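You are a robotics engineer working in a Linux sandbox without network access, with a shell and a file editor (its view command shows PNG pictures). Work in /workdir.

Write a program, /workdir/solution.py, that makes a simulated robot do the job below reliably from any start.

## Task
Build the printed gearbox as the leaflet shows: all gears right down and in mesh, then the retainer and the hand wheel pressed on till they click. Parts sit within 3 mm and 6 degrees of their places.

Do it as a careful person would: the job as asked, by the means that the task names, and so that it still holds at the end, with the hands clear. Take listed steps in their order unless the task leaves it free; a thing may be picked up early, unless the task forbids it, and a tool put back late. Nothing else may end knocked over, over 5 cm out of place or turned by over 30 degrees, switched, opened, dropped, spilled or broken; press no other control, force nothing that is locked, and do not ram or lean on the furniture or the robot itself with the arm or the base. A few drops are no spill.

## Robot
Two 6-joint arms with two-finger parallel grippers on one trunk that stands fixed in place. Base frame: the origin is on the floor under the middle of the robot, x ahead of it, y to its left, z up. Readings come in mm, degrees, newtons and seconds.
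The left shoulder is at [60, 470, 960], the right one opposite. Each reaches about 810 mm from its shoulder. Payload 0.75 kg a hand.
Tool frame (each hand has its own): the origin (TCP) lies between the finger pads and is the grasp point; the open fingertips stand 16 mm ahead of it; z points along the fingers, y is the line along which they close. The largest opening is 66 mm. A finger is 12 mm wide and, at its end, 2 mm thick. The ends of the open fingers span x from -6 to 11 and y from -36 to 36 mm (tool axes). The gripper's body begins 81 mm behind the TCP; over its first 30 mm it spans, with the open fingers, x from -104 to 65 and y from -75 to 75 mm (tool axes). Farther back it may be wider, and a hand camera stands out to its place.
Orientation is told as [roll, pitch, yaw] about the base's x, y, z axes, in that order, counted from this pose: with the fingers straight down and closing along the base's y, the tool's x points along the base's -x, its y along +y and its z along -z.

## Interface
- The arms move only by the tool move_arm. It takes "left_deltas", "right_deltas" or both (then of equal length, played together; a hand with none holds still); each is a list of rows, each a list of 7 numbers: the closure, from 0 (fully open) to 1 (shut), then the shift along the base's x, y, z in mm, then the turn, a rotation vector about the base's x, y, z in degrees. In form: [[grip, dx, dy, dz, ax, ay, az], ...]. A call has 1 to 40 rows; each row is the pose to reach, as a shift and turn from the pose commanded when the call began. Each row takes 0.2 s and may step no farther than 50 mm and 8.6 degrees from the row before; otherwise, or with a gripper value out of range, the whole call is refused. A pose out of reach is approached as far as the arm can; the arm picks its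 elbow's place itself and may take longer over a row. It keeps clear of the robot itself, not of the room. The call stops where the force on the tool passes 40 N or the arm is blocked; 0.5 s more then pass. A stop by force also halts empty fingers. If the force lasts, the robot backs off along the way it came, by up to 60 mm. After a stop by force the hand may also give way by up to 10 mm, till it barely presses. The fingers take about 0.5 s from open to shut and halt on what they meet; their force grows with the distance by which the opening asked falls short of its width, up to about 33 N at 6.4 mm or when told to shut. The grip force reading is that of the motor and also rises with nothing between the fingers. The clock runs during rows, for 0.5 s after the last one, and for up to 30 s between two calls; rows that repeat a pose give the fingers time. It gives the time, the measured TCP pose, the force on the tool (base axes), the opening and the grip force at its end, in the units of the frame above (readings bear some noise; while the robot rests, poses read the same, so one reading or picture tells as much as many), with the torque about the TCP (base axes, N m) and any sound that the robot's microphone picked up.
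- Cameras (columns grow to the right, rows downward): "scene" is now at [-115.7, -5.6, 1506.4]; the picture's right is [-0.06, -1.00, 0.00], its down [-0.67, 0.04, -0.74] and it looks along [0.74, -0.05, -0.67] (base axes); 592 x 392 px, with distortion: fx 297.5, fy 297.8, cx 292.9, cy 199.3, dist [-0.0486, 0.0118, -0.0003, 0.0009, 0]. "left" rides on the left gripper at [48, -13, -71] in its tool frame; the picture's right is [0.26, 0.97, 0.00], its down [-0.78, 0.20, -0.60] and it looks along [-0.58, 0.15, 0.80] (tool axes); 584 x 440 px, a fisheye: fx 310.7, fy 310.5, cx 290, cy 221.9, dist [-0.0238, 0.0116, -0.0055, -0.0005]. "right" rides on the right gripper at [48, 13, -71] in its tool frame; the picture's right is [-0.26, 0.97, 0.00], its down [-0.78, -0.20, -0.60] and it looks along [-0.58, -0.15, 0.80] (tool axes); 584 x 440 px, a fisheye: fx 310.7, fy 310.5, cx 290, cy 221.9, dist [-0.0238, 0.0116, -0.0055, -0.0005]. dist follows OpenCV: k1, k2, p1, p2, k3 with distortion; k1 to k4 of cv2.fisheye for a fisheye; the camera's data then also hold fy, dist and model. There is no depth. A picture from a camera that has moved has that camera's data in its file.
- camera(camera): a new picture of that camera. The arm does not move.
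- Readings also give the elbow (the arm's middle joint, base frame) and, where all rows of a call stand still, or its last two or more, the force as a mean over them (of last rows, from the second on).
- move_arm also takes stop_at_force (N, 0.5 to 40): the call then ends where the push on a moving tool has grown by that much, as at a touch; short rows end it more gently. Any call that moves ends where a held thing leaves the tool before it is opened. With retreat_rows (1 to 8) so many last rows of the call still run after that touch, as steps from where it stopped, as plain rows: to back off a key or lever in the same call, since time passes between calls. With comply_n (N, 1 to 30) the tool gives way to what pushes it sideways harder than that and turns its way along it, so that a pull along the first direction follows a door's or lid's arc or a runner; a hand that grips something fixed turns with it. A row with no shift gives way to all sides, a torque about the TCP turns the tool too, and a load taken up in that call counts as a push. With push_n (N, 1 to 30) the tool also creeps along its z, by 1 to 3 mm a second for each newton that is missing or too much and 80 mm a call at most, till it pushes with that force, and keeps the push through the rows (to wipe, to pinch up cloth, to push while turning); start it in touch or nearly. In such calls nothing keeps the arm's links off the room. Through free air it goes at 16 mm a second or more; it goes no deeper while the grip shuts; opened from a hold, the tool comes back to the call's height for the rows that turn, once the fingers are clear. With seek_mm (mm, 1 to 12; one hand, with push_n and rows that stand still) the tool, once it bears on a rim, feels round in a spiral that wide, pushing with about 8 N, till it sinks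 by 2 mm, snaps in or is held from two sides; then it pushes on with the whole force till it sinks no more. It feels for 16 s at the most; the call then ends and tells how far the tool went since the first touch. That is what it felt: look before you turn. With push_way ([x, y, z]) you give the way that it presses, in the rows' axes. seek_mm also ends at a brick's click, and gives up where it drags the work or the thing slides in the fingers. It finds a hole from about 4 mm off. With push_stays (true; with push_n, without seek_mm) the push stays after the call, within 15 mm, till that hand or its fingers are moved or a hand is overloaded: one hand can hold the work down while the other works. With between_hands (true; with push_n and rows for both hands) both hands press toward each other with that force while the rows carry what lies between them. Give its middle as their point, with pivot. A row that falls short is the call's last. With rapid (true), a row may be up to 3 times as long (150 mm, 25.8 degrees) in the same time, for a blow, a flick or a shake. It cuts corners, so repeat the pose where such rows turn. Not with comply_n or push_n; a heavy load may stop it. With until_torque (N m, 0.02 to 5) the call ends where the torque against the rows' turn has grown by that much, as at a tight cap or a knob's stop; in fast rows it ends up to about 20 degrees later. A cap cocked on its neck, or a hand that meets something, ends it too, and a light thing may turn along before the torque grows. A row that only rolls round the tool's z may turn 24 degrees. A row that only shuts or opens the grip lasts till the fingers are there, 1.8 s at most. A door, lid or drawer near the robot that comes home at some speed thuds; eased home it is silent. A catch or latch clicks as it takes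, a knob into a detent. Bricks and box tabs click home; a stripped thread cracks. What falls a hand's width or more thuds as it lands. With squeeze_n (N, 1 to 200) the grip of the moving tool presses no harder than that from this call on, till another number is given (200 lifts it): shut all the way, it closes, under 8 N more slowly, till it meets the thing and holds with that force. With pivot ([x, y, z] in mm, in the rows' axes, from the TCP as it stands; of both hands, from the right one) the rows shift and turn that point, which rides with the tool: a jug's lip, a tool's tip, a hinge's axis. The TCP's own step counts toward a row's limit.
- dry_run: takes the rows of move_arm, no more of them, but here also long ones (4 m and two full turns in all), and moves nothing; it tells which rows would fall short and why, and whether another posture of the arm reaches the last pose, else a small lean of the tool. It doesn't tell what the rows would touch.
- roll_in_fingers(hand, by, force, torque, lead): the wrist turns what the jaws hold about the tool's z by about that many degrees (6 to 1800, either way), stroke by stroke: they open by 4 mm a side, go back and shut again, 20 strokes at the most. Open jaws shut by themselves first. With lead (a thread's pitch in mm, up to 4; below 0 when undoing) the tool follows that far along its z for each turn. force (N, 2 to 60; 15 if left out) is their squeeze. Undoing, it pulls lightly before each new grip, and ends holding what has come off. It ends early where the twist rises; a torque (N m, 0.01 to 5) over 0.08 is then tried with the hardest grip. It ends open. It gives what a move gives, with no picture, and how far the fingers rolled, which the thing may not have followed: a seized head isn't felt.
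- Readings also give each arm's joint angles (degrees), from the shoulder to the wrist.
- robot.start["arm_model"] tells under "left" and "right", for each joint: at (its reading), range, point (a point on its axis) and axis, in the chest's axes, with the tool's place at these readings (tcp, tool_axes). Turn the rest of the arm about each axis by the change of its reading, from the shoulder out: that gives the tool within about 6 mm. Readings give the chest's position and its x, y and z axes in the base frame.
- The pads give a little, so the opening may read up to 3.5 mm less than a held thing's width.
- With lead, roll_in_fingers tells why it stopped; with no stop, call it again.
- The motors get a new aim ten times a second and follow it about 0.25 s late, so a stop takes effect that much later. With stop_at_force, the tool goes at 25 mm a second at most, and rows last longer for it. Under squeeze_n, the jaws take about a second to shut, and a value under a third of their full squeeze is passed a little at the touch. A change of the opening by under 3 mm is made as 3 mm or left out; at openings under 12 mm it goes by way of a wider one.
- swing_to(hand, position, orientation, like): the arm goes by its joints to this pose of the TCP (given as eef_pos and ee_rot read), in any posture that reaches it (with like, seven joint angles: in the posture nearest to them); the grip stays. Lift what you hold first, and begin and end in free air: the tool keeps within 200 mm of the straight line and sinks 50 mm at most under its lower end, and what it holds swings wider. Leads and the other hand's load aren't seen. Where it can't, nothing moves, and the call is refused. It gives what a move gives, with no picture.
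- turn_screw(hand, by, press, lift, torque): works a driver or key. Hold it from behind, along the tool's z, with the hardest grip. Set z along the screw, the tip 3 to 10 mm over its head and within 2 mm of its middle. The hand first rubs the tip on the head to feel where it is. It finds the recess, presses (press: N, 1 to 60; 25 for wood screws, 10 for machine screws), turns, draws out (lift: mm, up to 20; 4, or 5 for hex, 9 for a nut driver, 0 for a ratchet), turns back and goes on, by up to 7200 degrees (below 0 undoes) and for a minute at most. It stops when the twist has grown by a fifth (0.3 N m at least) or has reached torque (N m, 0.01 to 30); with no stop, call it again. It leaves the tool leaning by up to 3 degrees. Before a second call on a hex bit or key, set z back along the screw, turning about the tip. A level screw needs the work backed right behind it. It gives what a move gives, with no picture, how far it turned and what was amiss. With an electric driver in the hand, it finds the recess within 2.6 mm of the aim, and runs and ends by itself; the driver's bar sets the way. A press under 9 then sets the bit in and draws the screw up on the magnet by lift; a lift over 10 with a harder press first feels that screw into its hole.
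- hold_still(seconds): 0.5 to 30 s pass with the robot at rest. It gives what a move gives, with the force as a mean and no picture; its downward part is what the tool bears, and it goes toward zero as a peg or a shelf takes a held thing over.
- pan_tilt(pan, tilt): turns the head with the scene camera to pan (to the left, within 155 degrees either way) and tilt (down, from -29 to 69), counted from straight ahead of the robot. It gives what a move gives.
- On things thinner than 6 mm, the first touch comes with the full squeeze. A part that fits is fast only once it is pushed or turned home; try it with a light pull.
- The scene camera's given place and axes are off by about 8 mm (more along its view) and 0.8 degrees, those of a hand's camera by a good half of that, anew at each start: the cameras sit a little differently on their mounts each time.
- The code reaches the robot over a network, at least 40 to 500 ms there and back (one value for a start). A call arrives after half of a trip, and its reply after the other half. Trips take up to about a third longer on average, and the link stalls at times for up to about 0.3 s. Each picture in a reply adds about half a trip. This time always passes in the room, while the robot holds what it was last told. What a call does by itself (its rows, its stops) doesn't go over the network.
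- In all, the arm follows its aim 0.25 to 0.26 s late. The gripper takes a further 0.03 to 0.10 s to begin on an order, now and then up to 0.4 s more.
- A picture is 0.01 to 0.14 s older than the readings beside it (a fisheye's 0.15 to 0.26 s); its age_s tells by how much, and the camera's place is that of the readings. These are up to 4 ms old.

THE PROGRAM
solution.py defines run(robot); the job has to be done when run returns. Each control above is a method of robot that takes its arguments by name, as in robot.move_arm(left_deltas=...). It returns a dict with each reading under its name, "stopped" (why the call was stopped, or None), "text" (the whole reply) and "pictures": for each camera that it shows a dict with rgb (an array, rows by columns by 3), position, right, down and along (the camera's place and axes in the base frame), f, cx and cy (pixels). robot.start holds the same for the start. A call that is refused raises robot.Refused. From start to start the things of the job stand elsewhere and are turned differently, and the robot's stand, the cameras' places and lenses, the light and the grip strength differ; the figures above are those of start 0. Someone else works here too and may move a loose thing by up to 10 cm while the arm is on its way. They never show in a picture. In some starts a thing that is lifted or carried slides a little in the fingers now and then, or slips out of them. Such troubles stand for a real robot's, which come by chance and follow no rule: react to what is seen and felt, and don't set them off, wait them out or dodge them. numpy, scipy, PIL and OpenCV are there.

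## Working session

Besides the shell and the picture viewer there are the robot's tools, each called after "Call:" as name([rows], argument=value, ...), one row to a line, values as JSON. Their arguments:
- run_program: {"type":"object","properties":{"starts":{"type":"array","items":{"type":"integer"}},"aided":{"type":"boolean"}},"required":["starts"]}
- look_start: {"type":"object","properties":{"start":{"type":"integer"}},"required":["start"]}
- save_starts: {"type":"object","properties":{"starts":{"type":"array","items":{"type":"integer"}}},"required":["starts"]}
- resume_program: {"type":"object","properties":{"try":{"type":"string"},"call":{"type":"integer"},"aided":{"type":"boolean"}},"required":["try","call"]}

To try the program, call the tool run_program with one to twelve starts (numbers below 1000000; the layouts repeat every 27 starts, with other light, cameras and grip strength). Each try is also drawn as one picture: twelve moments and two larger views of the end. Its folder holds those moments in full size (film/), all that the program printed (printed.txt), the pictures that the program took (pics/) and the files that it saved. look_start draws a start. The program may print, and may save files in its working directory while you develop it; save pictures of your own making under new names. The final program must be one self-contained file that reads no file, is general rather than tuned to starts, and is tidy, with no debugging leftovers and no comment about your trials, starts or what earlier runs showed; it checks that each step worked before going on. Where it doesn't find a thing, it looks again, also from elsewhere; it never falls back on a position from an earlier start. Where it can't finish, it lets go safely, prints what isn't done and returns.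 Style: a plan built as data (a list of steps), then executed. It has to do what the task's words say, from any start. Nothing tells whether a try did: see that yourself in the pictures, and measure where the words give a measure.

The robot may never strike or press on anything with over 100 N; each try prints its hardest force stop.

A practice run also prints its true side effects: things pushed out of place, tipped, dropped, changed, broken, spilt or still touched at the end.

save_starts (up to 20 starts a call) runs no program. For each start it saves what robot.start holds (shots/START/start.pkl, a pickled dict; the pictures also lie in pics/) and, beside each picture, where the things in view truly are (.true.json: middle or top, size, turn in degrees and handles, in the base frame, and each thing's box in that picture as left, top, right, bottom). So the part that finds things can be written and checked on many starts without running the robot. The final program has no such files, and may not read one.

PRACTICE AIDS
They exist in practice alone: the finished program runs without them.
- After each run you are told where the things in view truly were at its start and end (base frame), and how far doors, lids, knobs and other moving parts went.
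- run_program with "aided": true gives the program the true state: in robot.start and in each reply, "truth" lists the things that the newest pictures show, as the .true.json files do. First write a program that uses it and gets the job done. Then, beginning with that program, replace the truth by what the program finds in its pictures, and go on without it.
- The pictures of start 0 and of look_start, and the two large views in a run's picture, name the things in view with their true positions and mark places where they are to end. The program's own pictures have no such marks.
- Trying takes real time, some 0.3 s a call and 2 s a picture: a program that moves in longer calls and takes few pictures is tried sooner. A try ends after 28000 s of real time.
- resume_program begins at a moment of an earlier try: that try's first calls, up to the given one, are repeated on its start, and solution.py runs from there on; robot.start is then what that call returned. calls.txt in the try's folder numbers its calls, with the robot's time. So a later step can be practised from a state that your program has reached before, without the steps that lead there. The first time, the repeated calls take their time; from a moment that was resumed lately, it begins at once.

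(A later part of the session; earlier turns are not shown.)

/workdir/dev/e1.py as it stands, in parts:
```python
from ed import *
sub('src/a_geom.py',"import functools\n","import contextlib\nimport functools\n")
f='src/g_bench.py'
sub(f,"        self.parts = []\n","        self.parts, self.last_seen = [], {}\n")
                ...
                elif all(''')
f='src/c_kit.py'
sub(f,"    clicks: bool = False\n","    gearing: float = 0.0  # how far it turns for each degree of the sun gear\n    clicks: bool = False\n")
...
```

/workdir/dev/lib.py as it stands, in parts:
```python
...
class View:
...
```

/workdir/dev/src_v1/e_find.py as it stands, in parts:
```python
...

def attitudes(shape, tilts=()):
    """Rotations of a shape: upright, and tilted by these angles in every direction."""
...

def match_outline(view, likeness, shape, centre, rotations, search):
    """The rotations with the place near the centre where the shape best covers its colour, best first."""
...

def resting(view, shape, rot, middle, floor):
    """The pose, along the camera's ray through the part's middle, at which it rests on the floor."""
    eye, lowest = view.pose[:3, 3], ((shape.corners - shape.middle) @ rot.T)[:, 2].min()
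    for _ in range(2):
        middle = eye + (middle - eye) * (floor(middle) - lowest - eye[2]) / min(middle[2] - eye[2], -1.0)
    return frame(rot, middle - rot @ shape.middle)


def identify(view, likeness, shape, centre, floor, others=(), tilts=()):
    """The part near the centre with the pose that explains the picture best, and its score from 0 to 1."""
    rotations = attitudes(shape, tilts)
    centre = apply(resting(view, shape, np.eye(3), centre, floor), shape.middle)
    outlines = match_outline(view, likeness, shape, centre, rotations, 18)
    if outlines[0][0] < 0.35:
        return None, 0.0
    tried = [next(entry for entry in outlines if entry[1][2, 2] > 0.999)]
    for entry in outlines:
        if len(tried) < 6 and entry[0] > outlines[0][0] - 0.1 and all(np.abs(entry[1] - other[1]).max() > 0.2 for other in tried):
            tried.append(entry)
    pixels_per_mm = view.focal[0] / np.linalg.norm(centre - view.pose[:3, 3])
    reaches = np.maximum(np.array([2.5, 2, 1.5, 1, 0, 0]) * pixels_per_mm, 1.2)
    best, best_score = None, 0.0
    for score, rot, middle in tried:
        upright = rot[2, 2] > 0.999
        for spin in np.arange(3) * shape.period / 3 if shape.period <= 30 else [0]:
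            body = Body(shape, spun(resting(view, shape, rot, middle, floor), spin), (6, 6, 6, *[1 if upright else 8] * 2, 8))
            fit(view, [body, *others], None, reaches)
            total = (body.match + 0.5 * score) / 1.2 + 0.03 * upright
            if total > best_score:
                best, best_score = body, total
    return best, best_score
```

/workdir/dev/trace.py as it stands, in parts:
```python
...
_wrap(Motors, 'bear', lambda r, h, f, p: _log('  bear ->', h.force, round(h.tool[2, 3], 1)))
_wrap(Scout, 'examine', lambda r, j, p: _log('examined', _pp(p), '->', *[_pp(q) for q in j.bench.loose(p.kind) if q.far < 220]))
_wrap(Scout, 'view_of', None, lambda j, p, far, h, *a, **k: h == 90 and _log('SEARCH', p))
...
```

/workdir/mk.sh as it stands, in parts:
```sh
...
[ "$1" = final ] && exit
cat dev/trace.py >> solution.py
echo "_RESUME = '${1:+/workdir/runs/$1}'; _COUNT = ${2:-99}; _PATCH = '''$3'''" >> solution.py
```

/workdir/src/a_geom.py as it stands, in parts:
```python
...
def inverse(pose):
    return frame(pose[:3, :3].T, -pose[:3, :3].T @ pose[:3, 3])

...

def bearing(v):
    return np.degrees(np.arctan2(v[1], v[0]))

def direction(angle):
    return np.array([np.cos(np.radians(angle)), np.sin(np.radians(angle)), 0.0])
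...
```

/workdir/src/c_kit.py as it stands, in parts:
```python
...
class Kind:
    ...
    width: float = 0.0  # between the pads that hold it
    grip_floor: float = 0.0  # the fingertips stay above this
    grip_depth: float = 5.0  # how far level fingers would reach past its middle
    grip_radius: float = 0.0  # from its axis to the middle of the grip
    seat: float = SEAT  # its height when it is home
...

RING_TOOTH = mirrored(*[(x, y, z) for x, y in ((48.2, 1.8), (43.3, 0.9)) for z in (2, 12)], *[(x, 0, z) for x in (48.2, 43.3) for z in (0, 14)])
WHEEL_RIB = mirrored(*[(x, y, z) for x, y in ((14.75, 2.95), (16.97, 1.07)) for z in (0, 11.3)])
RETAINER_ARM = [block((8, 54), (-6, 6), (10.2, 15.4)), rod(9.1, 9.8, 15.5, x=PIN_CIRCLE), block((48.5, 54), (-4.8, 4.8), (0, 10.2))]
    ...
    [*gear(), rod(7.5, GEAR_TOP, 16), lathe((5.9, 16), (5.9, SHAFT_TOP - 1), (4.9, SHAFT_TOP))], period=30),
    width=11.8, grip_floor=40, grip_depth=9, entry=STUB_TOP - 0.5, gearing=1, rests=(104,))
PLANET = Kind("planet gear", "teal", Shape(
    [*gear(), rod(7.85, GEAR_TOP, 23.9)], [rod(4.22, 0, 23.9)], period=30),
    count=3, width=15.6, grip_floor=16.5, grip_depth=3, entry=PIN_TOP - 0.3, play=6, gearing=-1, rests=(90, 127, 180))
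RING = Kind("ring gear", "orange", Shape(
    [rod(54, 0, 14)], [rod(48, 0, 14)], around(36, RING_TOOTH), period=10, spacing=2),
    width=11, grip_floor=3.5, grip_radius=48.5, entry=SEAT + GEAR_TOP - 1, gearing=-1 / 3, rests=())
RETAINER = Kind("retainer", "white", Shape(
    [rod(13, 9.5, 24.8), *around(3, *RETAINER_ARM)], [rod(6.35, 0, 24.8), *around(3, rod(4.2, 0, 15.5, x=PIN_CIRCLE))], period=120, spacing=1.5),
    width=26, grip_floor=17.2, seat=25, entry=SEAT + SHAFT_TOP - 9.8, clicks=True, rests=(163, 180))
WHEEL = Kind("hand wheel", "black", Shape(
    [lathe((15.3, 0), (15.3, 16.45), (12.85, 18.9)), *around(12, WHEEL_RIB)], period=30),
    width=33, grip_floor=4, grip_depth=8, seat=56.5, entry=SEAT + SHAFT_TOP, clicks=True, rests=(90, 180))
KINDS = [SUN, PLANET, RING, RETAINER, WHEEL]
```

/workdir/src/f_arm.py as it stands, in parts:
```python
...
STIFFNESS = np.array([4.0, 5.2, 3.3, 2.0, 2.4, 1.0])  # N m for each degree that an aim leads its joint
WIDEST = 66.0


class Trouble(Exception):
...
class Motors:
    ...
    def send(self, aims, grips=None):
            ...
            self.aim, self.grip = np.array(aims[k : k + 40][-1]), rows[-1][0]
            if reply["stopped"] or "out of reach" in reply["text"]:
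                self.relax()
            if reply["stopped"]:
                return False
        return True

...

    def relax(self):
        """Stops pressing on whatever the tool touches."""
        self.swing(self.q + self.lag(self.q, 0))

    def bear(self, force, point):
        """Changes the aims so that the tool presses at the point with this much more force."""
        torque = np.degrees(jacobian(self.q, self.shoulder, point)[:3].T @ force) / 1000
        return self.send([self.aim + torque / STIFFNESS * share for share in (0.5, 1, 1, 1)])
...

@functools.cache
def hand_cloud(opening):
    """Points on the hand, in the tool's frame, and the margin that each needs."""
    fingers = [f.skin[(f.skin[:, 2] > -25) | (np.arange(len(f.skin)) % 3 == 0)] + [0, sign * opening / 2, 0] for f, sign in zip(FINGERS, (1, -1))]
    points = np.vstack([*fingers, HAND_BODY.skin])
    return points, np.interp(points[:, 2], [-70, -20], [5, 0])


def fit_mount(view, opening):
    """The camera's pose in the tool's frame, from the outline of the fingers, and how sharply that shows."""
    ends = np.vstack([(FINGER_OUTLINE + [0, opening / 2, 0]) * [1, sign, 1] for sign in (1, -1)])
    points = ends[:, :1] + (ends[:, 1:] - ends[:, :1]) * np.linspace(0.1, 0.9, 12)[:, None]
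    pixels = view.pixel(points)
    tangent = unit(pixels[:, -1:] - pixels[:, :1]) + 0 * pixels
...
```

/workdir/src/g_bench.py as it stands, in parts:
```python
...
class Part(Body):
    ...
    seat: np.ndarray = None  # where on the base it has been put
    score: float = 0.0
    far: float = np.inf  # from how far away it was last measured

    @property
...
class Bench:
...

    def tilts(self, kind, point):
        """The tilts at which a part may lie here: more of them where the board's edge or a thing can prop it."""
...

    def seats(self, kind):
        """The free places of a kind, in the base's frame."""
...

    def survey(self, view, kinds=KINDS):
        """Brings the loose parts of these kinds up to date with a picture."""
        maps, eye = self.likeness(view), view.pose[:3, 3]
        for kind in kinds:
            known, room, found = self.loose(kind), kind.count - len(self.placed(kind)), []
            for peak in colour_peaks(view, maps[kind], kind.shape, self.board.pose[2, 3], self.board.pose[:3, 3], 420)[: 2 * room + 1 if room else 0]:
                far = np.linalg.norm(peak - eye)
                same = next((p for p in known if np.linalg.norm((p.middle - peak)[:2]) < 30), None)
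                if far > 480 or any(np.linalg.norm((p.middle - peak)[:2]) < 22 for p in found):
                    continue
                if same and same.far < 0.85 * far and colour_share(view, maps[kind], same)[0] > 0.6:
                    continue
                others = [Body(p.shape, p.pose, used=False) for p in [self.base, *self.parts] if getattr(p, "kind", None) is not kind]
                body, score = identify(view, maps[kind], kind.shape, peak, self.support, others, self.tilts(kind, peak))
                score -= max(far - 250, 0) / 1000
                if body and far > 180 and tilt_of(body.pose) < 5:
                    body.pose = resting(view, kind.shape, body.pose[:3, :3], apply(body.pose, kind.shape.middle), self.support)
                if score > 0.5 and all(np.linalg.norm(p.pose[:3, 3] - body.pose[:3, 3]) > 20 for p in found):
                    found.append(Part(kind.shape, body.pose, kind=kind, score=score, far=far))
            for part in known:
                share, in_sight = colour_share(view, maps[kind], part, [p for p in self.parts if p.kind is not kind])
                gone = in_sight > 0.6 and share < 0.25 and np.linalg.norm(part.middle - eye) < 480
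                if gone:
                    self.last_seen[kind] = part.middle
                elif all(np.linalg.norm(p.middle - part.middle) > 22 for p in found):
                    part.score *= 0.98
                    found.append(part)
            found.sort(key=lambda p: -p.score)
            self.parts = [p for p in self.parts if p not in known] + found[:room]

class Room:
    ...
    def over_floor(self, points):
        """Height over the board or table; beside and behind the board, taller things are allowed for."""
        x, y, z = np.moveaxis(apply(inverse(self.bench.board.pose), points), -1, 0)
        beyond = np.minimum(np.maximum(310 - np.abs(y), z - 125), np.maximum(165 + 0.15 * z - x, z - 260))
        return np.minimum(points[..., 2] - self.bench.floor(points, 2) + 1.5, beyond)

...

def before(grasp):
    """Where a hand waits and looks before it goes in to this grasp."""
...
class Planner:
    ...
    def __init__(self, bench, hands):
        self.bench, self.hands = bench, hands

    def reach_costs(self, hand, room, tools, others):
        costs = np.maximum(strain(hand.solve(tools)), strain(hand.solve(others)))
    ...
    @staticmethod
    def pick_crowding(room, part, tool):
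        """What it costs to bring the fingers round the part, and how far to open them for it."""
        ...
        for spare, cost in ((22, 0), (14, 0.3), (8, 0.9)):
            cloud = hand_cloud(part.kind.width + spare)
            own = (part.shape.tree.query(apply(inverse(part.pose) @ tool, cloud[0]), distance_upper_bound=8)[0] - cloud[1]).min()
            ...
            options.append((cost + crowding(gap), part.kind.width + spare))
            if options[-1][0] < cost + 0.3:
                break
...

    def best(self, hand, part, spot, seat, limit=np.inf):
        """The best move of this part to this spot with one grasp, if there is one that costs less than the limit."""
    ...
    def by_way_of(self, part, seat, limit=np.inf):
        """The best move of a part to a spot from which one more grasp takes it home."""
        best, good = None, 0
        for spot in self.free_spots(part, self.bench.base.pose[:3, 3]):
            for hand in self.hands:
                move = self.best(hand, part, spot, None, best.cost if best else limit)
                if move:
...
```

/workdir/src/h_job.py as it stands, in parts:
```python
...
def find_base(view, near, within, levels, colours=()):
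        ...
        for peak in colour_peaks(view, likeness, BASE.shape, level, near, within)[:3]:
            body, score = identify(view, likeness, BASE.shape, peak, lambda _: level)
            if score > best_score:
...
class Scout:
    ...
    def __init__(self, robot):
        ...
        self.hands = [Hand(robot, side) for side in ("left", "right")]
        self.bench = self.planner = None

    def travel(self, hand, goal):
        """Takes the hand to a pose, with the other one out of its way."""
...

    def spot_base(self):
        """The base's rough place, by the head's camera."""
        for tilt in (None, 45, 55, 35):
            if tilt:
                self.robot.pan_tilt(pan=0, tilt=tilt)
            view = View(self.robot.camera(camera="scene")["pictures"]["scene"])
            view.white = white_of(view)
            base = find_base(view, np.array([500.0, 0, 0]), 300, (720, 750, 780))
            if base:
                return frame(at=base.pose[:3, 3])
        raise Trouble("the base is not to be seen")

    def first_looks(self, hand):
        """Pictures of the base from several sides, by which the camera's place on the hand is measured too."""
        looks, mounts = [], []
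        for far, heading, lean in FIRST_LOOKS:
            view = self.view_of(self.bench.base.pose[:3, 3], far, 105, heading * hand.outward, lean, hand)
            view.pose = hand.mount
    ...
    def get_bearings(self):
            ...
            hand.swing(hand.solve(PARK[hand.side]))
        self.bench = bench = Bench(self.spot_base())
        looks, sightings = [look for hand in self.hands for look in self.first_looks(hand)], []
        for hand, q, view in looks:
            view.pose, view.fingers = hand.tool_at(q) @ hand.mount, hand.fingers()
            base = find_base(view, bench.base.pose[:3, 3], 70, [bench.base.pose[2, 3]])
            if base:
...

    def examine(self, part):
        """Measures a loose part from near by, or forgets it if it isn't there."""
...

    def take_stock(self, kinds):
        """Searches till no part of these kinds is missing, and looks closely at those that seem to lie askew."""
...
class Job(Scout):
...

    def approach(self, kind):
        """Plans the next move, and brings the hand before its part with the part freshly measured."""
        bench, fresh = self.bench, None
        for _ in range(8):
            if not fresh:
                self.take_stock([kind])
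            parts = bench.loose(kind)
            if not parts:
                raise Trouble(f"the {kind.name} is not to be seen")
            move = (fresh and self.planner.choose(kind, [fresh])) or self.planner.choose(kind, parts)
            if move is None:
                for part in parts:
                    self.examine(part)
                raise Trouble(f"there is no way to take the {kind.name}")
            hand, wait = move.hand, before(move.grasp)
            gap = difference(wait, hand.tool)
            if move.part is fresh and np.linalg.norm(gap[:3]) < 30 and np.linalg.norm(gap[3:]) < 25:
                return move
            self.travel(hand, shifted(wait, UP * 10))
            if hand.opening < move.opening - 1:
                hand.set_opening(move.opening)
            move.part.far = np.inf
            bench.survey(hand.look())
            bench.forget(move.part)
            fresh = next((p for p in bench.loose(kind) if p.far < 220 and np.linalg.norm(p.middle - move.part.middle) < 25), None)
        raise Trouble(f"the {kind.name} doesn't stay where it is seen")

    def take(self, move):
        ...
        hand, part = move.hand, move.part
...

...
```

```bash
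cd /workdir; cp -r src dev/src_v2; python3 - <<'E'
import sys; sys.path.insert(0,'dev')
from ed import *
sub('src/a_geom.py',"    return frame(pose[:3, :3].T, -pose[:3, :3].T @ pose[:3, 3])","    return np.linalg.inv(pose)")
# kit
sub('src/c_kit.py',"((14.75, 2.95), (16.97, 1.07)) for z in (0, 11.3)","((14.7, 2.94), (16.92, 1.07)) for z in (0, 11.25)")
sub('src/c_kit.py',"lathe((15.3, 0), (15.3, 16.45), (12.85, 18.9))","lathe((15.25, 0), (15.25, 16.4), (12.8, 18.85))")
sub('src/c_kit.py',"((48.2, 1.8), (43.3, 0.9)) for z in (2, 12)], *[(x, 0, z) for x in (48.2, 43.3)","((47.9, 1.8), (43.0, 0.9)) for z in (2, 12)], *[(x, 0, z) for x in (47.9, 43.0)")
sub('src/c_kit.py',"[rod(54, 0, 14)], [rod(48, 0, 14)]","[rod(53.65, 0, 14)], [rod(47.7, 0, 14)]")
sub('src/c_kit.py',"""    grip_floor: float = 0.0  # the fingertips stay above this
    grip_depth: float = 5.0  # how far level fingers would reach past its middle
""","""    grips: tuple = ()  # the height that the fingertips stay above, and how far level fingers reach past its middle; the best first
""")
sub('src/c_kit.py',"grip_floor=40, grip_depth=9,","grips=((40, 9), (39, 4), (27, 6)),")
sub('src/c_kit.py',"grip_floor=16.5, grip_depth=3,","grips=((16.5, 3),),")
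sub('src/c_kit.py',"grip_floor=3.5, grip_radius=48.5,","grips=((3.5, 5),), grip_radius=48.3,")
sub('src/c_kit.py',"grip_floor=17.2,","grips=((17.2, 5),),")
sub('src/c_kit.py',"grip_floor=4, grip_depth=8,","grips=((4, 8), (7.5, 5)),")
# finding
between('src/e_find.py','def attitudes','def match_outline','''def attitudes(shape, tilts=(0,), way=None):
    """Rotations of a shape that tilt it by these angles toward one bearing, or toward any."""
    spins = np.arange(0, shape.period, 7.5) if shape.period > 30 else [0]
    result = []
    for tilt in tilts:
        ways = np.linspace(0, 360, int(20 * np.sin(np.radians(tilt)) + 1.5), endpoint=False) if way is None else [way]
        result += [turn(*direction(own + 90) * tilt) @ turn(z=spin) for own in ways for spin in spins]
    return result


''')
between('src/e_find.py','def resting',None,'''def resting(view, shape, rot, middle, floor):
    """The pose, along the camera's ray through the part's middle, at which it rests on a floor of this height."""
    eye, lowest = view.pose[:3, 3], ((shape.corners - shape.middle) @ rot.T)[:, 2].min()
    middle = eye + (middle - eye) * (floor - lowest - eye[2]) / min(middle[2] - eye[2], -1.0)
    return frame(rot, middle - rot @ shape.middle)


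def identify(view, likeness, shape, centre, lies, others=()):
    """The pose near the centre that explains the picture best, with its score from 0 to 1 and its handicap.

    Each way to lie is the height of a floor, a list of rotations and a handicap for being unusual.
    """
    best = None, 0.0, 0.0
    reaches = np.maximum(np.array([2.5, 2, 1.5, 1, 0, 0]) * view.focal[0] / np.linalg.norm(centre - view.pose[:3, 3]), 1.2)
    for floor, rotations, handicap in lies:
        if best[1] > 0.88 - handicap:
            continue
        outlines = match_outline(view, likeness, shape, apply(resting(view, shape, rotations[0], centre, floor), shape.middle), rotations, 18)
        tried = []
        for covered, rot, middle in outlines:
            if covered < max(0.3, outlines[0][0] - 0.1, best[1] + handicap - 0.2) or len(tried) == 3:
                break
            if any(np.abs(rot - other).max() < 0.15 for other in tried):
                continue
            tried.append(rot)
            for spin in np.arange(3) * shape.period / 3 if shape.period <= 30 else [0]:
                body = Body(shape, spun(resting(view, shape, rot, middle, floor), spin), (6, 6, 6, *[1 if rot[2, 2] > 0.995 else 7] * 2, 8))
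                fit(view, [body, *others], None, reaches)
                covered = match_outline(view, likeness, shape, apply(body.pose, shape.middle), [body.pose[:3, :3]], 2)[0][0]
                best = max(best, (body, (body.match + 0.5 * covered) / 1.2 + 0.03 - handicap, handicap), key=lambda entry: entry[1])
    return best


''')
# bench
sub('src/g_bench.py',"    score: float = 0.0\n","    score: float = 0.0\n    handicap: float = 0.0  # for lying in an unusual way\n")
between('src/g_bench.py','    def tilts(self','    def seats','''    def lies(self, kind, point):
        """The ways in which a part may lie here: upright, leaning on the board's edge, toppled, or propped by anything."""
        shape, top, floor = kind.shape, self.board.pose[2, 3], self.support(point)
        local = apply(inverse(self.board.pose), point)[:2]
        beyond = np.abs(local) - BOARD_SIZE[:2] / 2
        lies, propped = [(floor, attitudes(shape), 0.0)], abs(beyond.max()) < shape.radius + 14
        if propped:
            table, outward = top - BOARD_SIZE[2], yaw_of(self.board.pose) + bearing(np.sign(local) * (beyond == beyond.max()))
            lies += [(top + table - self.floor(point), attitudes(shape), 0.0),
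                     (table, attitudes(shape, (6, 12, 20) if shape.radius > 45 else (15, 24, 33), outward), 0.02)]
        if kind.rests:
            lies.append((floor, attitudes(shape, kind.rests), 0.06))
        near = [b for b in [self.base, *self.parts] if np.linalg.norm((b.pose[:3, 3] - point)[:2]) > 22 or b is self.base]
        if propped or any(np.linalg.norm((apply(b.pose, b.shape.corners) - point)[:, :2], axis=1).min() < shape.radius for b in near):
            lies.append((floor, attitudes(shape, (10, 20) if shape.radius > 45 else (14, 28, 42, 65, 90)), 0.12))
        return lies

    def grounded(self, part):
        """The part's pose, raised where a picture has put it into its floor."""
        corners = apply(part.pose, part.shape.corners)
        return shifted(part.pose, UP * max((self.floor(corners, -12) - corners[:, 2]).max(), 0))

''')
between('src/g_bench.py','    def survey(self','            for part in known:','''    def survey(self, view, kinds=KINDS):
        """Brings the loose parts of these kinds up to date with a picture."""
        maps, eye = self.likeness(view), view.pose[:3, 3]
        for kind in kinds:
            known, room, found, shape = self.loose(kind), kind.count - len(self.placed(kind)), [], kind.shape
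            others = [Body(p.shape, p.pose, used=False) for p in [self.base, *self.parts] if getattr(p, "kind", None) is not kind]
            spots = [p.middle for p in known if colour_share(view, maps[kind], p)[0] > 0.4]
            peaks = colour_peaks(view, maps[kind], shape, self.board.pose[2, 3], self.board.pose[:3, 3], 420)[: 2 * room + 1 if room else 0]
            spots += [peak for peak in peaks if all(angle_between(peak - eye, spot - eye) > 800 / np.linalg.norm(spot - eye) for spot in spots)]
            for spot in spots:
                far, lies = np.linalg.norm(spot - eye), self.lies(kind, spot)
                same = next((p for p in known if np.linalg.norm((p.middle - spot)[:2]) < 30), None)
                if far > 480 or any(np.linalg.norm((p.middle - spot)[:2]) < 22 for p in found):
                    continue
                if same and same.far < 0.85 * far and colour_share(view, maps[kind], same)[0] > 0.6:
                    continue
                if same:
                    lies.insert(0, (apply(same.pose, shape.corners)[:, 2].min(), [same.pose[:3, :3]], same.handicap))
                body, score, handicap = identify(view, maps[kind], shape, spot, lies, others)
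                if body is None:
                    continue
                score -= max(far - 250, 0) / 1000 + 0.6 * max(0.9 - colour_share(view, maps[kind], body)[1], 0)
                for _ in range(2 if far > 200 and tilt_of(body.pose) < 5 else 0):
                    body.pose = resting(view, shape, body.pose[:3, :3], apply(body.pose, shape.middle), self.support(body.pose[:3, 3]))
                if score > 0.48:
                    found.append(Part(shape, body.pose, kind=kind, score=score, handicap=handicap, far=far))
            found.sort(key=lambda p: -p.score)
            found = [p for k, p in enumerate(found) if all(np.linalg.norm(p.middle - other.middle) > 22 for other in found[:k])]
''')
sub('src/g_bench.py','''"""Height over the board or table; beside and behind the board, taller things are allowed for."""''','''"""Height over the board or table; beside and behind the board taller things are allowed for, and before it the robot."""''')
sub('src/g_bench.py','''        return np.minimum(points[..., 2] - self.bench.floor(points, 2) + 1.5, beyond)''','''        trunk = np.maximum(points[..., 0] - TRUNK_FRONT, points[..., 2] - TRUNK_TOP)
        return np.minimum(points[..., 2] - self.bench.floor(points, 2) + 1.5, np.minimum(beyond, trunk))''')
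sub('src/f_arm.py',"WIDEST = 66.0\n","WIDEST = 66.0\nTRUNK_FRONT, TRUNK_TOP = 176.0, 900.0\n")
between('src/g_bench.py','@functools.cache\ndef grasps','def before','''@functools.cache
def grasps(kind):
    """Tool poses in the part's frame, by heading and by style; and each style's lean and rank."""
    styles = list(itertools.product(LEANS, range(len(kind.grips)), (1, -1) if kind.grip_radius else (0,)))
    poses = []
    for lean, rank, side in styles:
        (floor, depth), slope = kind.grips[rank], np.sin(np.radians(lean))
        tip = np.array([depth * slope * min(1, 45 / max(abs(lean), 1)), side * kind.grip_radius, floor + 5 * abs(slope)])
        poses.append(frame(leaning(0, lean), tip - leaning(0, lean) @ TIP))
    return np.array([frame(turn(z=h)) @ np.array(poses) for h in HEADINGS]), *np.array(styles).T[:2]


''')
sub('src/g_bench.py',"        self.bench, self.hands = bench, hands\n","        self.bench, self.hands = bench, hands\n        self.failed = []  # grasps that came to nothing\n")
sub('src/g_bench.py',"    def pick_crowding(room, part, tool):","    def pick_crowding(room, kind, tool, hold):")
between('src/g_bench.py','            cloud = hand_cloud(part.kind.width + spare)','            if options[-1][0]','''            cloud = hand_cloud(kind.width + spare)
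            own = (kind.shape.tree.query(apply(inverse(hold), cloud[0]), distance_upper_bound=8)[0] - cloud[1]).min()
            gap = min(room.gap(tool, cloud), room.gap(before(tool), cloud)) if own > 0.8 else 0
            options.append((cost + crowding(gap), kind.width + spare))
''')
between('src/g_bench.py','    def best(self, hand','    def direct','''    def pick_costs(self, hand, room, picks):
        costs = self.reach_costs(hand, room, picks, before(picks)) + 3 * picks[..., 2, 1] ** 2
        for grasp in self.failed:
            costs += np.exp(-(((picks - grasp)[..., :3, :] / [0.7, 0.7, 0.7, 40]) ** 2).sum((-1, -2)))
        return costs + np.minimum(np.abs(hand.solve(before(picks)) - hand.q).max(-1), 40) / 100

    def best(self, hand, part, spot, seat, limit=np.inf, openings=None):
        """The best move of this part to this spot with one grasp, if there is one that costs less than the limit."""
        kind, room, home = part.kind, Room(self.bench, part), seat is not None
        poses, leans, ranks = grasps(kind)
        phase, start = self.bench.phase(kind) if home else None, self.bench.grounded(part)
        picks, places = spun(start, -(phase or 0)) @ poses, frame(at=spot) @ poses
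        pick_cost = self.pick_costs(hand, room, picks)
        place_cost = self.place_costs(hand, room, places, kind, home) + 0.7 * ranks
        place_cost += ((np.abs(leans) - 33) / 30) ** 2 + np.where(leans >= 15, 0, np.inf if home else 0.5)
        index = np.arange(len(HEADINGS))
        turns = (index[None] - index[:, None]) * 5
        pair_cost = np.where(turns % (5 if phase is None else kind.shape.period) == 0, np.abs(wrap(turns)) / 400, np.inf)
        openings, drops = {} if openings is None else openings, {}
        for key, (cost, _) in openings.items():
            pick_cost[key] += cost
        total = pick_cost.T[:, :, None] + place_cost.T[:, None] + pair_cost
        least = total.min((1, 2))
        while least.min() < limit:
            style = least.argmin()
            k, h = np.unravel_index(total[style].argmin(), pair_cost.shape)
            hold = inverse(picks[k, style]) @ start
            if (k, style) not in openings:
                openings[k, style] = self.pick_crowding(room, kind, picks[k, style], hold)
                total[style, k] += openings[k, style][0]
            elif (h, style) not in drops:
                cost, drops[h, style] = self.place_crowding(hand, room, places[h, style], kind, home)
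                total[style, :, h] += cost
            else:
                return Move(least[style], hand, part, hold, openings[k, style][1], places[h, style] @ hold, seat, drops[h, style])
            least[style] = total[style].min()
        return None

''')
sub('src/g_bench.py',"""        best, good = None, 0
        for spot""","""        best, good, openings = None, 0, {hand: {} for hand in self.hands}
        for spot""")
sub('src/g_bench.py',"move = self.best(hand, part, spot, None, best.cost if best else limit)","move = self.best(hand, part, spot, None, best.cost if best else limit, openings[hand])")
# arm
between('src/f_arm.py','    def relax(self)','    def bear','''    def relax(self):
        """Stops pressing on whatever the tool touches."""
        self.aim = self.q.copy()
        with contextlib.suppress(self.robot.Refused):
            self.swing(self.q + self.lag(self.q, 0))

''')
sub('src/f_arm.py','''            if reply["stopped"] or "out of reach" in reply["text"]:
                self.relax()
            if reply["stopped"]:
                return False
''','''            if reply["stopped"] or "out of reach" in reply["text"]:
                self.relax()
                return False
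''')
# job
sub('src/h_job.py',"body, score = identify(view, likeness, BASE.shape, peak, lambda _: level)","body, score, _ = identify(view, likeness, BASE.shape, peak, [(level, attitudes(BASE.shape), 0)])")
between('src/h_job.py','    def spot_base','    def first_looks','''    def spot_base(self):
        """Notes the base's rough place, as the head's camera and then a hand's shows it."""
        for tilt in (None, 45, 55, 35):
            if tilt:
                self.robot.pan_tilt(pan=0, tilt=tilt)
            view = View(self.robot.camera(camera="scene")["pictures"]["scene"])
            view.white = white_of(view)
            base = find_base(view, np.array([500.0, 0, 0]), 300, (725, 750, 775))
            if base:
                self.bench, near = Bench(frame(at=base.pose[:3, 3])), base.pose[:3, 3]
                base = find_base(self.view_of(near, 330, 180, 0, 15), near, 130, near[2] + np.arange(-48, 49, 12))
            if base:
                self.bench = Bench(frame(at=base.pose[:3, 3]))
                return
        raise Trouble("the base is not to be seen")

''')
sub('src/h_job.py',"""        self.bench = bench = Bench(self.spot_base())
        looks""","""        self.spot_base()
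        bench = self.bench
        looks""")
sub('src/h_job.py',"base = find_base(view, bench.base.pose[:3, 3], 70, [bench.base.pose[2, 3]])","base = find_base(view, bench.base.pose[:3, 3], 70, bench.base.pose[2, 3] + np.array([-7, 7]))")
between('src/h_job.py','    def examine','    def take_stock','''    def examine(self, part, hand=None, heading=0, lean=20):
        """Measures a loose part anew from near by; where it isn't there, it is forgotten."""
        view = self.view_of(part.middle, 125 + part.shape.radius, 40, heading, lean, hand)
        part.far = np.inf
        self.bench.survey(view)
        self.bench.forget(part)
        return next((p for p in self.bench.loose(part.kind) if p.far < 260 and np.linalg.norm(p.middle - part.middle) < 25), None)

''')
between('src/h_job.py','    def approach','        hand.hold = shifted(inverse(hand.tool) @ part.pose','''    def approach(self, kind):
        """Plans the next move, with its part freshly measured by the hand that is to take it."""
        bench, fresh, looker = self.bench, None, None
        for attempt in range(8):
            if not fresh:
                self.take_stock([kind])
            parts = bench.loose(kind)
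            if not parts:
                raise Trouble(f"the {kind.name} is not to be seen")
            move = (fresh and self.planner.choose(kind, [fresh])) or self.planner.choose(kind, parts)
            if move is None:
                for part in parts:
                    self.examine(part, None, self.luck.uniform(-50, 50))
                raise Trouble(f"there is no way to take the {kind.name}")
            hand, heading = move.hand, bearing(move.grasp[:3, 1]) - 90
            if move.part is fresh and hand is looker:
                if attempt > 2 or (fresh.score > 0.68 and abs(wrap(bearing(hand.tool[:3, 1]) - 90 - heading)) < 60):
                    return move
            heading = np.clip(wrap(heading - bearing(move.part.middle - hand.shoulder)), -110, 110) + attempt * self.luck.uniform(-12, 12)
            fresh, looker = self.examine(move.part, hand, heading, 28), hand
        raise Trouble(f"the {kind.name} doesn't stay where it is seen")

    def follow_part(self, hand, part):
        """Corrects the pose of a part before the fingers by a picture; tells whether it is still there."""
        view, tried = hand.look(), []
        others = [Body(b.shape, b.pose, used=False) for b in [self.bench.base, *self.bench.parts] if b is not part]
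        likeness = colour_maps(view, view.white)[part.kind.colour]
        if colour_share(view, likeness, part, others)[1] < 0.25:
            return True
        for shift in (np.zeros(3), *[4 * direction(a) for a in range(0, 360, 90)]):
            tried.append(Body(part.shape, shifted(part.pose, shift), (3, 3, 3, *[0.5 if tilt_of(part.pose) < 4 else 4] * 2, 4)))
            fit(view, [tried[-1], *others], None, (8, 6, 4, 3, 2, 1.5, 1.2))
            if tried[-1].match > 0.48:
                break
        best = max(tried, key=lambda b: b.match)
        part.pose, part.match = best.pose, best.match
        return part.match > 0.24 and colour_share(view, likeness, part, others)[0] > 0.45

    def take(self, move):
        """Brings the fingers round the part by sight, shuts them and lifts it."""
        hand, part = move.hand, move.part
        hand.set_opening(move.opening)
        self.travel(hand, before(move.grasp))
        there = self.follow_part(hand, part)
        for look in range(5):
            miss = apply(inverse(hand.tool) @ move.grasp, TIP) - TIP
            if not there or np.linalg.norm(miss * [1, 0.5, 1]) < 1.1 + 0.4 * look:
                break
            hand.nudge(move.grasp, apply(hand.tool, TIP), 4 if look else 6)
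            there = self.follow_part(hand, part)
        if not there or np.linalg.norm(miss * [1, 0.5, 1]) > 3:
            hand.move(before(hand.tool))
            self.bench.forget(part)
            raise Trouble(f"the {part.kind.name} is not between the fingers")
''')
sub('src/h_job.py',"        self.bench = self.planner = None\n","        self.bench = self.planner = None\n        self.luck = np.random.default_rng(0)  # varies a look that is repeated\n")
sub('src/h_job.py',"            if height < level - 4:\n                return\n","            if height < level - 4 and np.linalg.norm(difference(hand.tool @ hand.hold, self.goal_for(move))[:2]) < 9:\n                return\n")
sub('src/h_job.py',"""        for force in (7, 12, 17, 22, 26, 30, 33, 33):
            heard = hand.clicked
""","""        lowest = hand.tool[2, 3] - 18
        for force in (7, 12, 17, 22, 26, 30, 33, 33):
            heard = hand.clicked or hand.tool[2, 3] < lowest
""")
sub('src/h_job.py',"""        for tries_left in range(7, -1, -1):
            try:
""","""        for tries_left in range(7, -1, -1):
            grasp = None
            try:
""")
sub('src/h_job.py',"""                self.take(move)
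                self.deliver(move)
            except (Trouble, self.robot.Refused):
""","""                grasp = move.grasp
                self.take(move)
                self.deliver(move)
            except (Trouble, self.robot.Refused):
                self.planner.failed += [] if grasp is None else [grasp]
""")
sub('dev/trace.py',"lambda r, j, p: _log('examined', _pp(p), '->', *[_pp(q) for q in j.bench.loose(p.kind) if q.far < 220]))","lambda r, j, p, h=None, *a: _log('looked' if h else 'examined', '' if h else _pp(p), '->', r and _pp(r)))\n_wrap(Job, 'follow_part', lambda r, j, h, p: _log('  follow', r, f'm{p.match:.2f}', p.pose[:3, 3], round(tilt_of(p.pose))))")
E
./mk.sh; python3 -c "
import json,glob
for f in glob.glob('shots/9/pics/*.true.json'): print(f,str(json.load(open(f)))[:420])"
```

```text
shots/9/pics/000_scene.true.json {'time_s': 0.0, 'things': [{'name': 'sun gear', 'centre': [472.0, 145.0, 779.0], 'size': [34.0, 34.0, 58.0], 'yaw': -79.0, 'tilt': 0, 'foot_top_z': [750.0, 808.0], 'box': [244, 234, 256, 253]}, {'name': 'planet gear', 'centre': [416.0, -136.0, 759.0], 'size': [34.0, 34.0, 24.0], 'yaw': -21.0, 'tilt': 29, 'foot_top_z': [738.0, 779.0], 'box': [344, 257, 357, 270]}, {'name': 'planet gear', 'centre': [472.0, -255.0, 762.
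shots/9/pics/000_right.true.json {'time_s': 0.0, 'things': [{'name': 'sun gear', 'centre': [472.0, 145.0, 779.0], 'size': [34.0, 34.0, 58.0], 'yaw': -79.0, 'tilt': 0, 'foot_top_z': [750.0, 808.0], 'box': [504, 149, 525, 164]}, {'name': 'planet gear', 'centre': [416.0, -136.0, 759.0], 'size': [34.0, 34.0, 24.0], 'yaw': -21.0, 'tilt': 29, 'foot_top_z': [738.0, 779.0], 'box': [301, 138, 330, 167]}, {'name': 'planet gear', 'centre': [472.0, -255.0, 762.
shots/9/pics/000_left.true.json {'time_s': 0.0, 'things': [{'name': 'sun gear', 'centre': [472.0, 145.0, 779.0], 'size': [34.0, 34.0, 58.0], 'yaw': -79.0, 'tilt': 0, 'foot_top_z': [750.0, 808.0], 'box': [264, 170, 291, 211]}, {'name': 'planet gear', 'centre': [416.0, -136.0, 759.0], 'size': [34.0, 34.0, 24.0], 'yaw': -21.0, 'tilt': 29, 'foot_top_z': [738.0, 779.0], 'box': [65, 102, 94, 135]}, {'name': 'planet gear', 'centre': [472.0, -255.0, 762.0]
```

```bash
cd /workdir; cat > dev/t_survey.py <<'E'
import sys; sys.path.insert(0,'/workdir/dev')
from off import *
import time
from multiprocessing import Pool
def truth(n):
    T={}
    for f in glob.glob(f'/workdir/shots/{n%27}/pics/*.true.json')+glob.glob(f'/workdir/shots/{n%27+27}/pics/*.true.json'):
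        for t in json.load(open(f))['things']:
            k=[k for k in KINDS if k.name in t['name']]
            if k and not any(np.linalg.norm(np.array(t['centre'])-c)<8 for c in T): T[tuple(t['centre'])]=(k[0],t['tilt'])
    return T
def cases(run):
    T=truth(int(run.split('start')[1])); out=[]; seen={}
    for call,L in looks(run).items():
        if L['held'] or call<23 or not L['parts']: continue
        for c,(k,tilt) in T.items():
            far=np.linalg.norm(L['pose'][:3,3]-c)
            there=any(n==k.name and s is None and np.linalg.norm(p[:2,3]-c[:2])<40 for n,p,s in L['parts'])
            if not there or not 112<far<MAXFAR or L['opening']<60 and far<120: continue
            v,b,_=setup(L); px=v.pixel(np.array(c))
            if not v.shows(px,k.shape.radius*310/far*0.8) or v.hidden(apply(inverse(v.pose),np.array([c])+block([-12,12],[-12,12],[0])),v.fingers).any(): continue
            seen[c]=seen.get(c,0)+1
            if seen[c]<=(9 if tilt>5 else 3 if k is WHEEL else 1): out.append((run,call,L,k.name,c,tilt,far))
    return out
def one(case):
    run,call,L,name,c,tilt,far=case; k=KIND[name]; v,b,_=setup(L)
    b.parts=[p for p in b.parts if p.kind is not k or p.seat is not None]
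    t=time.time(); b.survey(v,[k]); t=time.time()-t
    near=[p for p in b.loose(k) if np.linalg.norm(p.middle-c)<32]
    p=max(near,key=lambda p:p.score) if near else None
    return run,call,name,tilt,far,p and (tilt_of(p.pose),p.score,p.middle-c),t
MAXFAR=270
if __name__=='__main__':
    runs=[os.path.basename(d) for r in sys.argv[2:] for d in sorted(glob.glob(f'/workdir/runs/{r}*'))]
    C=[c for r in runs for c in cases(r) if sys.argv[1]=='all' or c[3].startswith(sys.argv[1])]
    with Pool(2) as P: R=P.map(one,C,1)
    S={}
    for run,call,name,tilt,far,p,t in R:
        ok=bool(p) and abs(p[0]-tilt)<6; S.setdefault((name,tilt>5),[]).append((ok,p[1] if p else 0,t))
        if not ok: print(run[9:],call,name[:6],'true',tilt,'far %.0f'%far,p and f'tilt {p[0]:.0f} s{p[1]:.2f} {p[2].round()}')
    for k,v in S.items(): v=np.array(v,float); print(k,len(v),'ok %.2f'%v[:,0].mean(),'score',np.percentile(v[v[:,0]>0,1],[0,20,50]),'t %.1f'%v[:,2].mean())
E
time python3 dev/t_survey.py all 025 024
```

```text
12 57 retain true 0 far 267 None
13 25 hand w true 31 far 164 None
13 31 ring g true 0 far 264 None
13 239 hand w true 31 far 166 None
13 245 hand w true 31 far 158 None
13 251 hand w true 31 far 166 None
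13 257 hand w true 31 far 174 None
13 263 hand w true 31 far 169 None
17 27 hand w true 29 far 163 None
18 27 hand w true 0 far 265 None
18 29 hand w true 0 far 265 None
22 153 planet true 26 far 159 tilt 135 s0.75 [ 4.  3. -9.]
8 24 planet true 24 far 165 None
9 237 hand w true 25 far 132 tilt 0 s0.55 [-3. -0.  0.]
('sun gear', False) 5 ok 1.00 score [0.78 0.84 0.89] t 0.4
('ring gear', False) 13 ok 0.92 score [0.5  0.89 0.93] t 0.1
('hand wheel', False) 31 ok 0.94 score [0.61 0.81 0.85] t 0.7
('planet gear', False) 32 ok 1.00 score [0.86 0.92 0.96] t 0.5
('retainer', False) 13 ok 0.92 score [0.57 0.82 0.86] t 1.2
('sun gear', True) 20 ok 1.00 score [0.77 0.79 0.79] t 0.2
('hand wheel', True) 22 ok 0.64 score [0.5  0.69 0.75] t 0.8
('planet gear', True) 24 ok 0.92 score [0.78 0.87 0.9 ] t 0.7
real	1m0.057s
user	1m45.814s
sys	0m0.425s
```

```bash
cd /workdir; cat > dev/t_crop.py <<'E'
import sys; sys.path.insert(0,'/workdir/dev')
from t_survey import *
ims=[]
for a in sys.argv[1:]:
    run,call,kind=a.split(':'); L=looks(run)[int(call)]; v,b,h=setup(L); k=[k for k in KINDS if k.name.startswith(kind)][0]
    T=truth(int(run.split('start')[1])); c=min([c for c in T if T[c][0] is k],key=lambda c:np.linalg.norm(L['pose'][:3,3]-c))
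    u,w=np.clip(v.pixel(np.array(c)).astype(int),65,v.size-65); crop=(u-65,w-65,u+65,w+65)
    b.parts=[p for p in b.parts if p.kind is not k or p.seat is not None]
    m=b.likeness(v)[k]; pk=colour_peaks(v,m,k.shape,b.board.pose[2,3],b.board.pose[:3,3],420)
    b.survey(v,[k]); print(a,'peaks',pk[:4,:2].round().tolist(),'true',c,[(round(tilt_of(p.pose)),round(p.score,2)) for p in b.loose(k)])
    mm=cv2.cvtColor(cv2.resize((m*255).astype(np.uint8),None,fx=2,fy=2),cv2.COLOR_GRAY2BGR)[2*crop[1]:2*crop[3],2*crop[0]:2*crop[2]]
    ims.append(np.vstack([draw(v,b.loose(k),2,crop,0.6),mm]))
cv2.imwrite('/workdir/v/m.png',np.hstack(ims))
E
python3 dev/t_crop.py 025_start13:25:hand 025_start13:245:hand 025_start17:27:hand 025_start9:237:hand 025_start22:153:pla 025_start8:24:pla
```

```text
025_start13:25:hand peaks [[417.0, 193.0], [396.0, 358.0], [261.0, 88.0], [261.0, 58.0]] true (418.0, 173.0, 757.0) []
025_start13:245:hand peaks [[417.0, 190.0], [399.0, 355.0], [270.0, 91.0], [210.0, 130.0]] true (418.0, 173.0, 757.0) []
025_start17:27:hand peaks [[416.0, 145.0], [263.0, 49.0], [392.0, 295.0], [257.0, 19.0]] true (417.0, 132.0, 756.0) []
025_start9:237:hand peaks [[430.0, 97.0], [403.0, 91.0], [397.0, 142.0], [502.0, -32.0]] true (414.0, 95.0, 756.0) [(0, 0.55)]
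025_start22:153:pla peaks [[415.0, -243.0], [424.0, -411.0], [577.0, -471.0], [547.0, -396.0]] true (414.0, -242.0, 758.0) [(135, 0.75)]
025_start8:24:pla peaks [[470.0, -257.0], [623.0, -164.0], [320.0, -131.0], [251.0, -182.0]] true (413.0, -167.0, 758.0) [(0, 1.0), (1, 0.9), (0, np.float64(0.82))]
```

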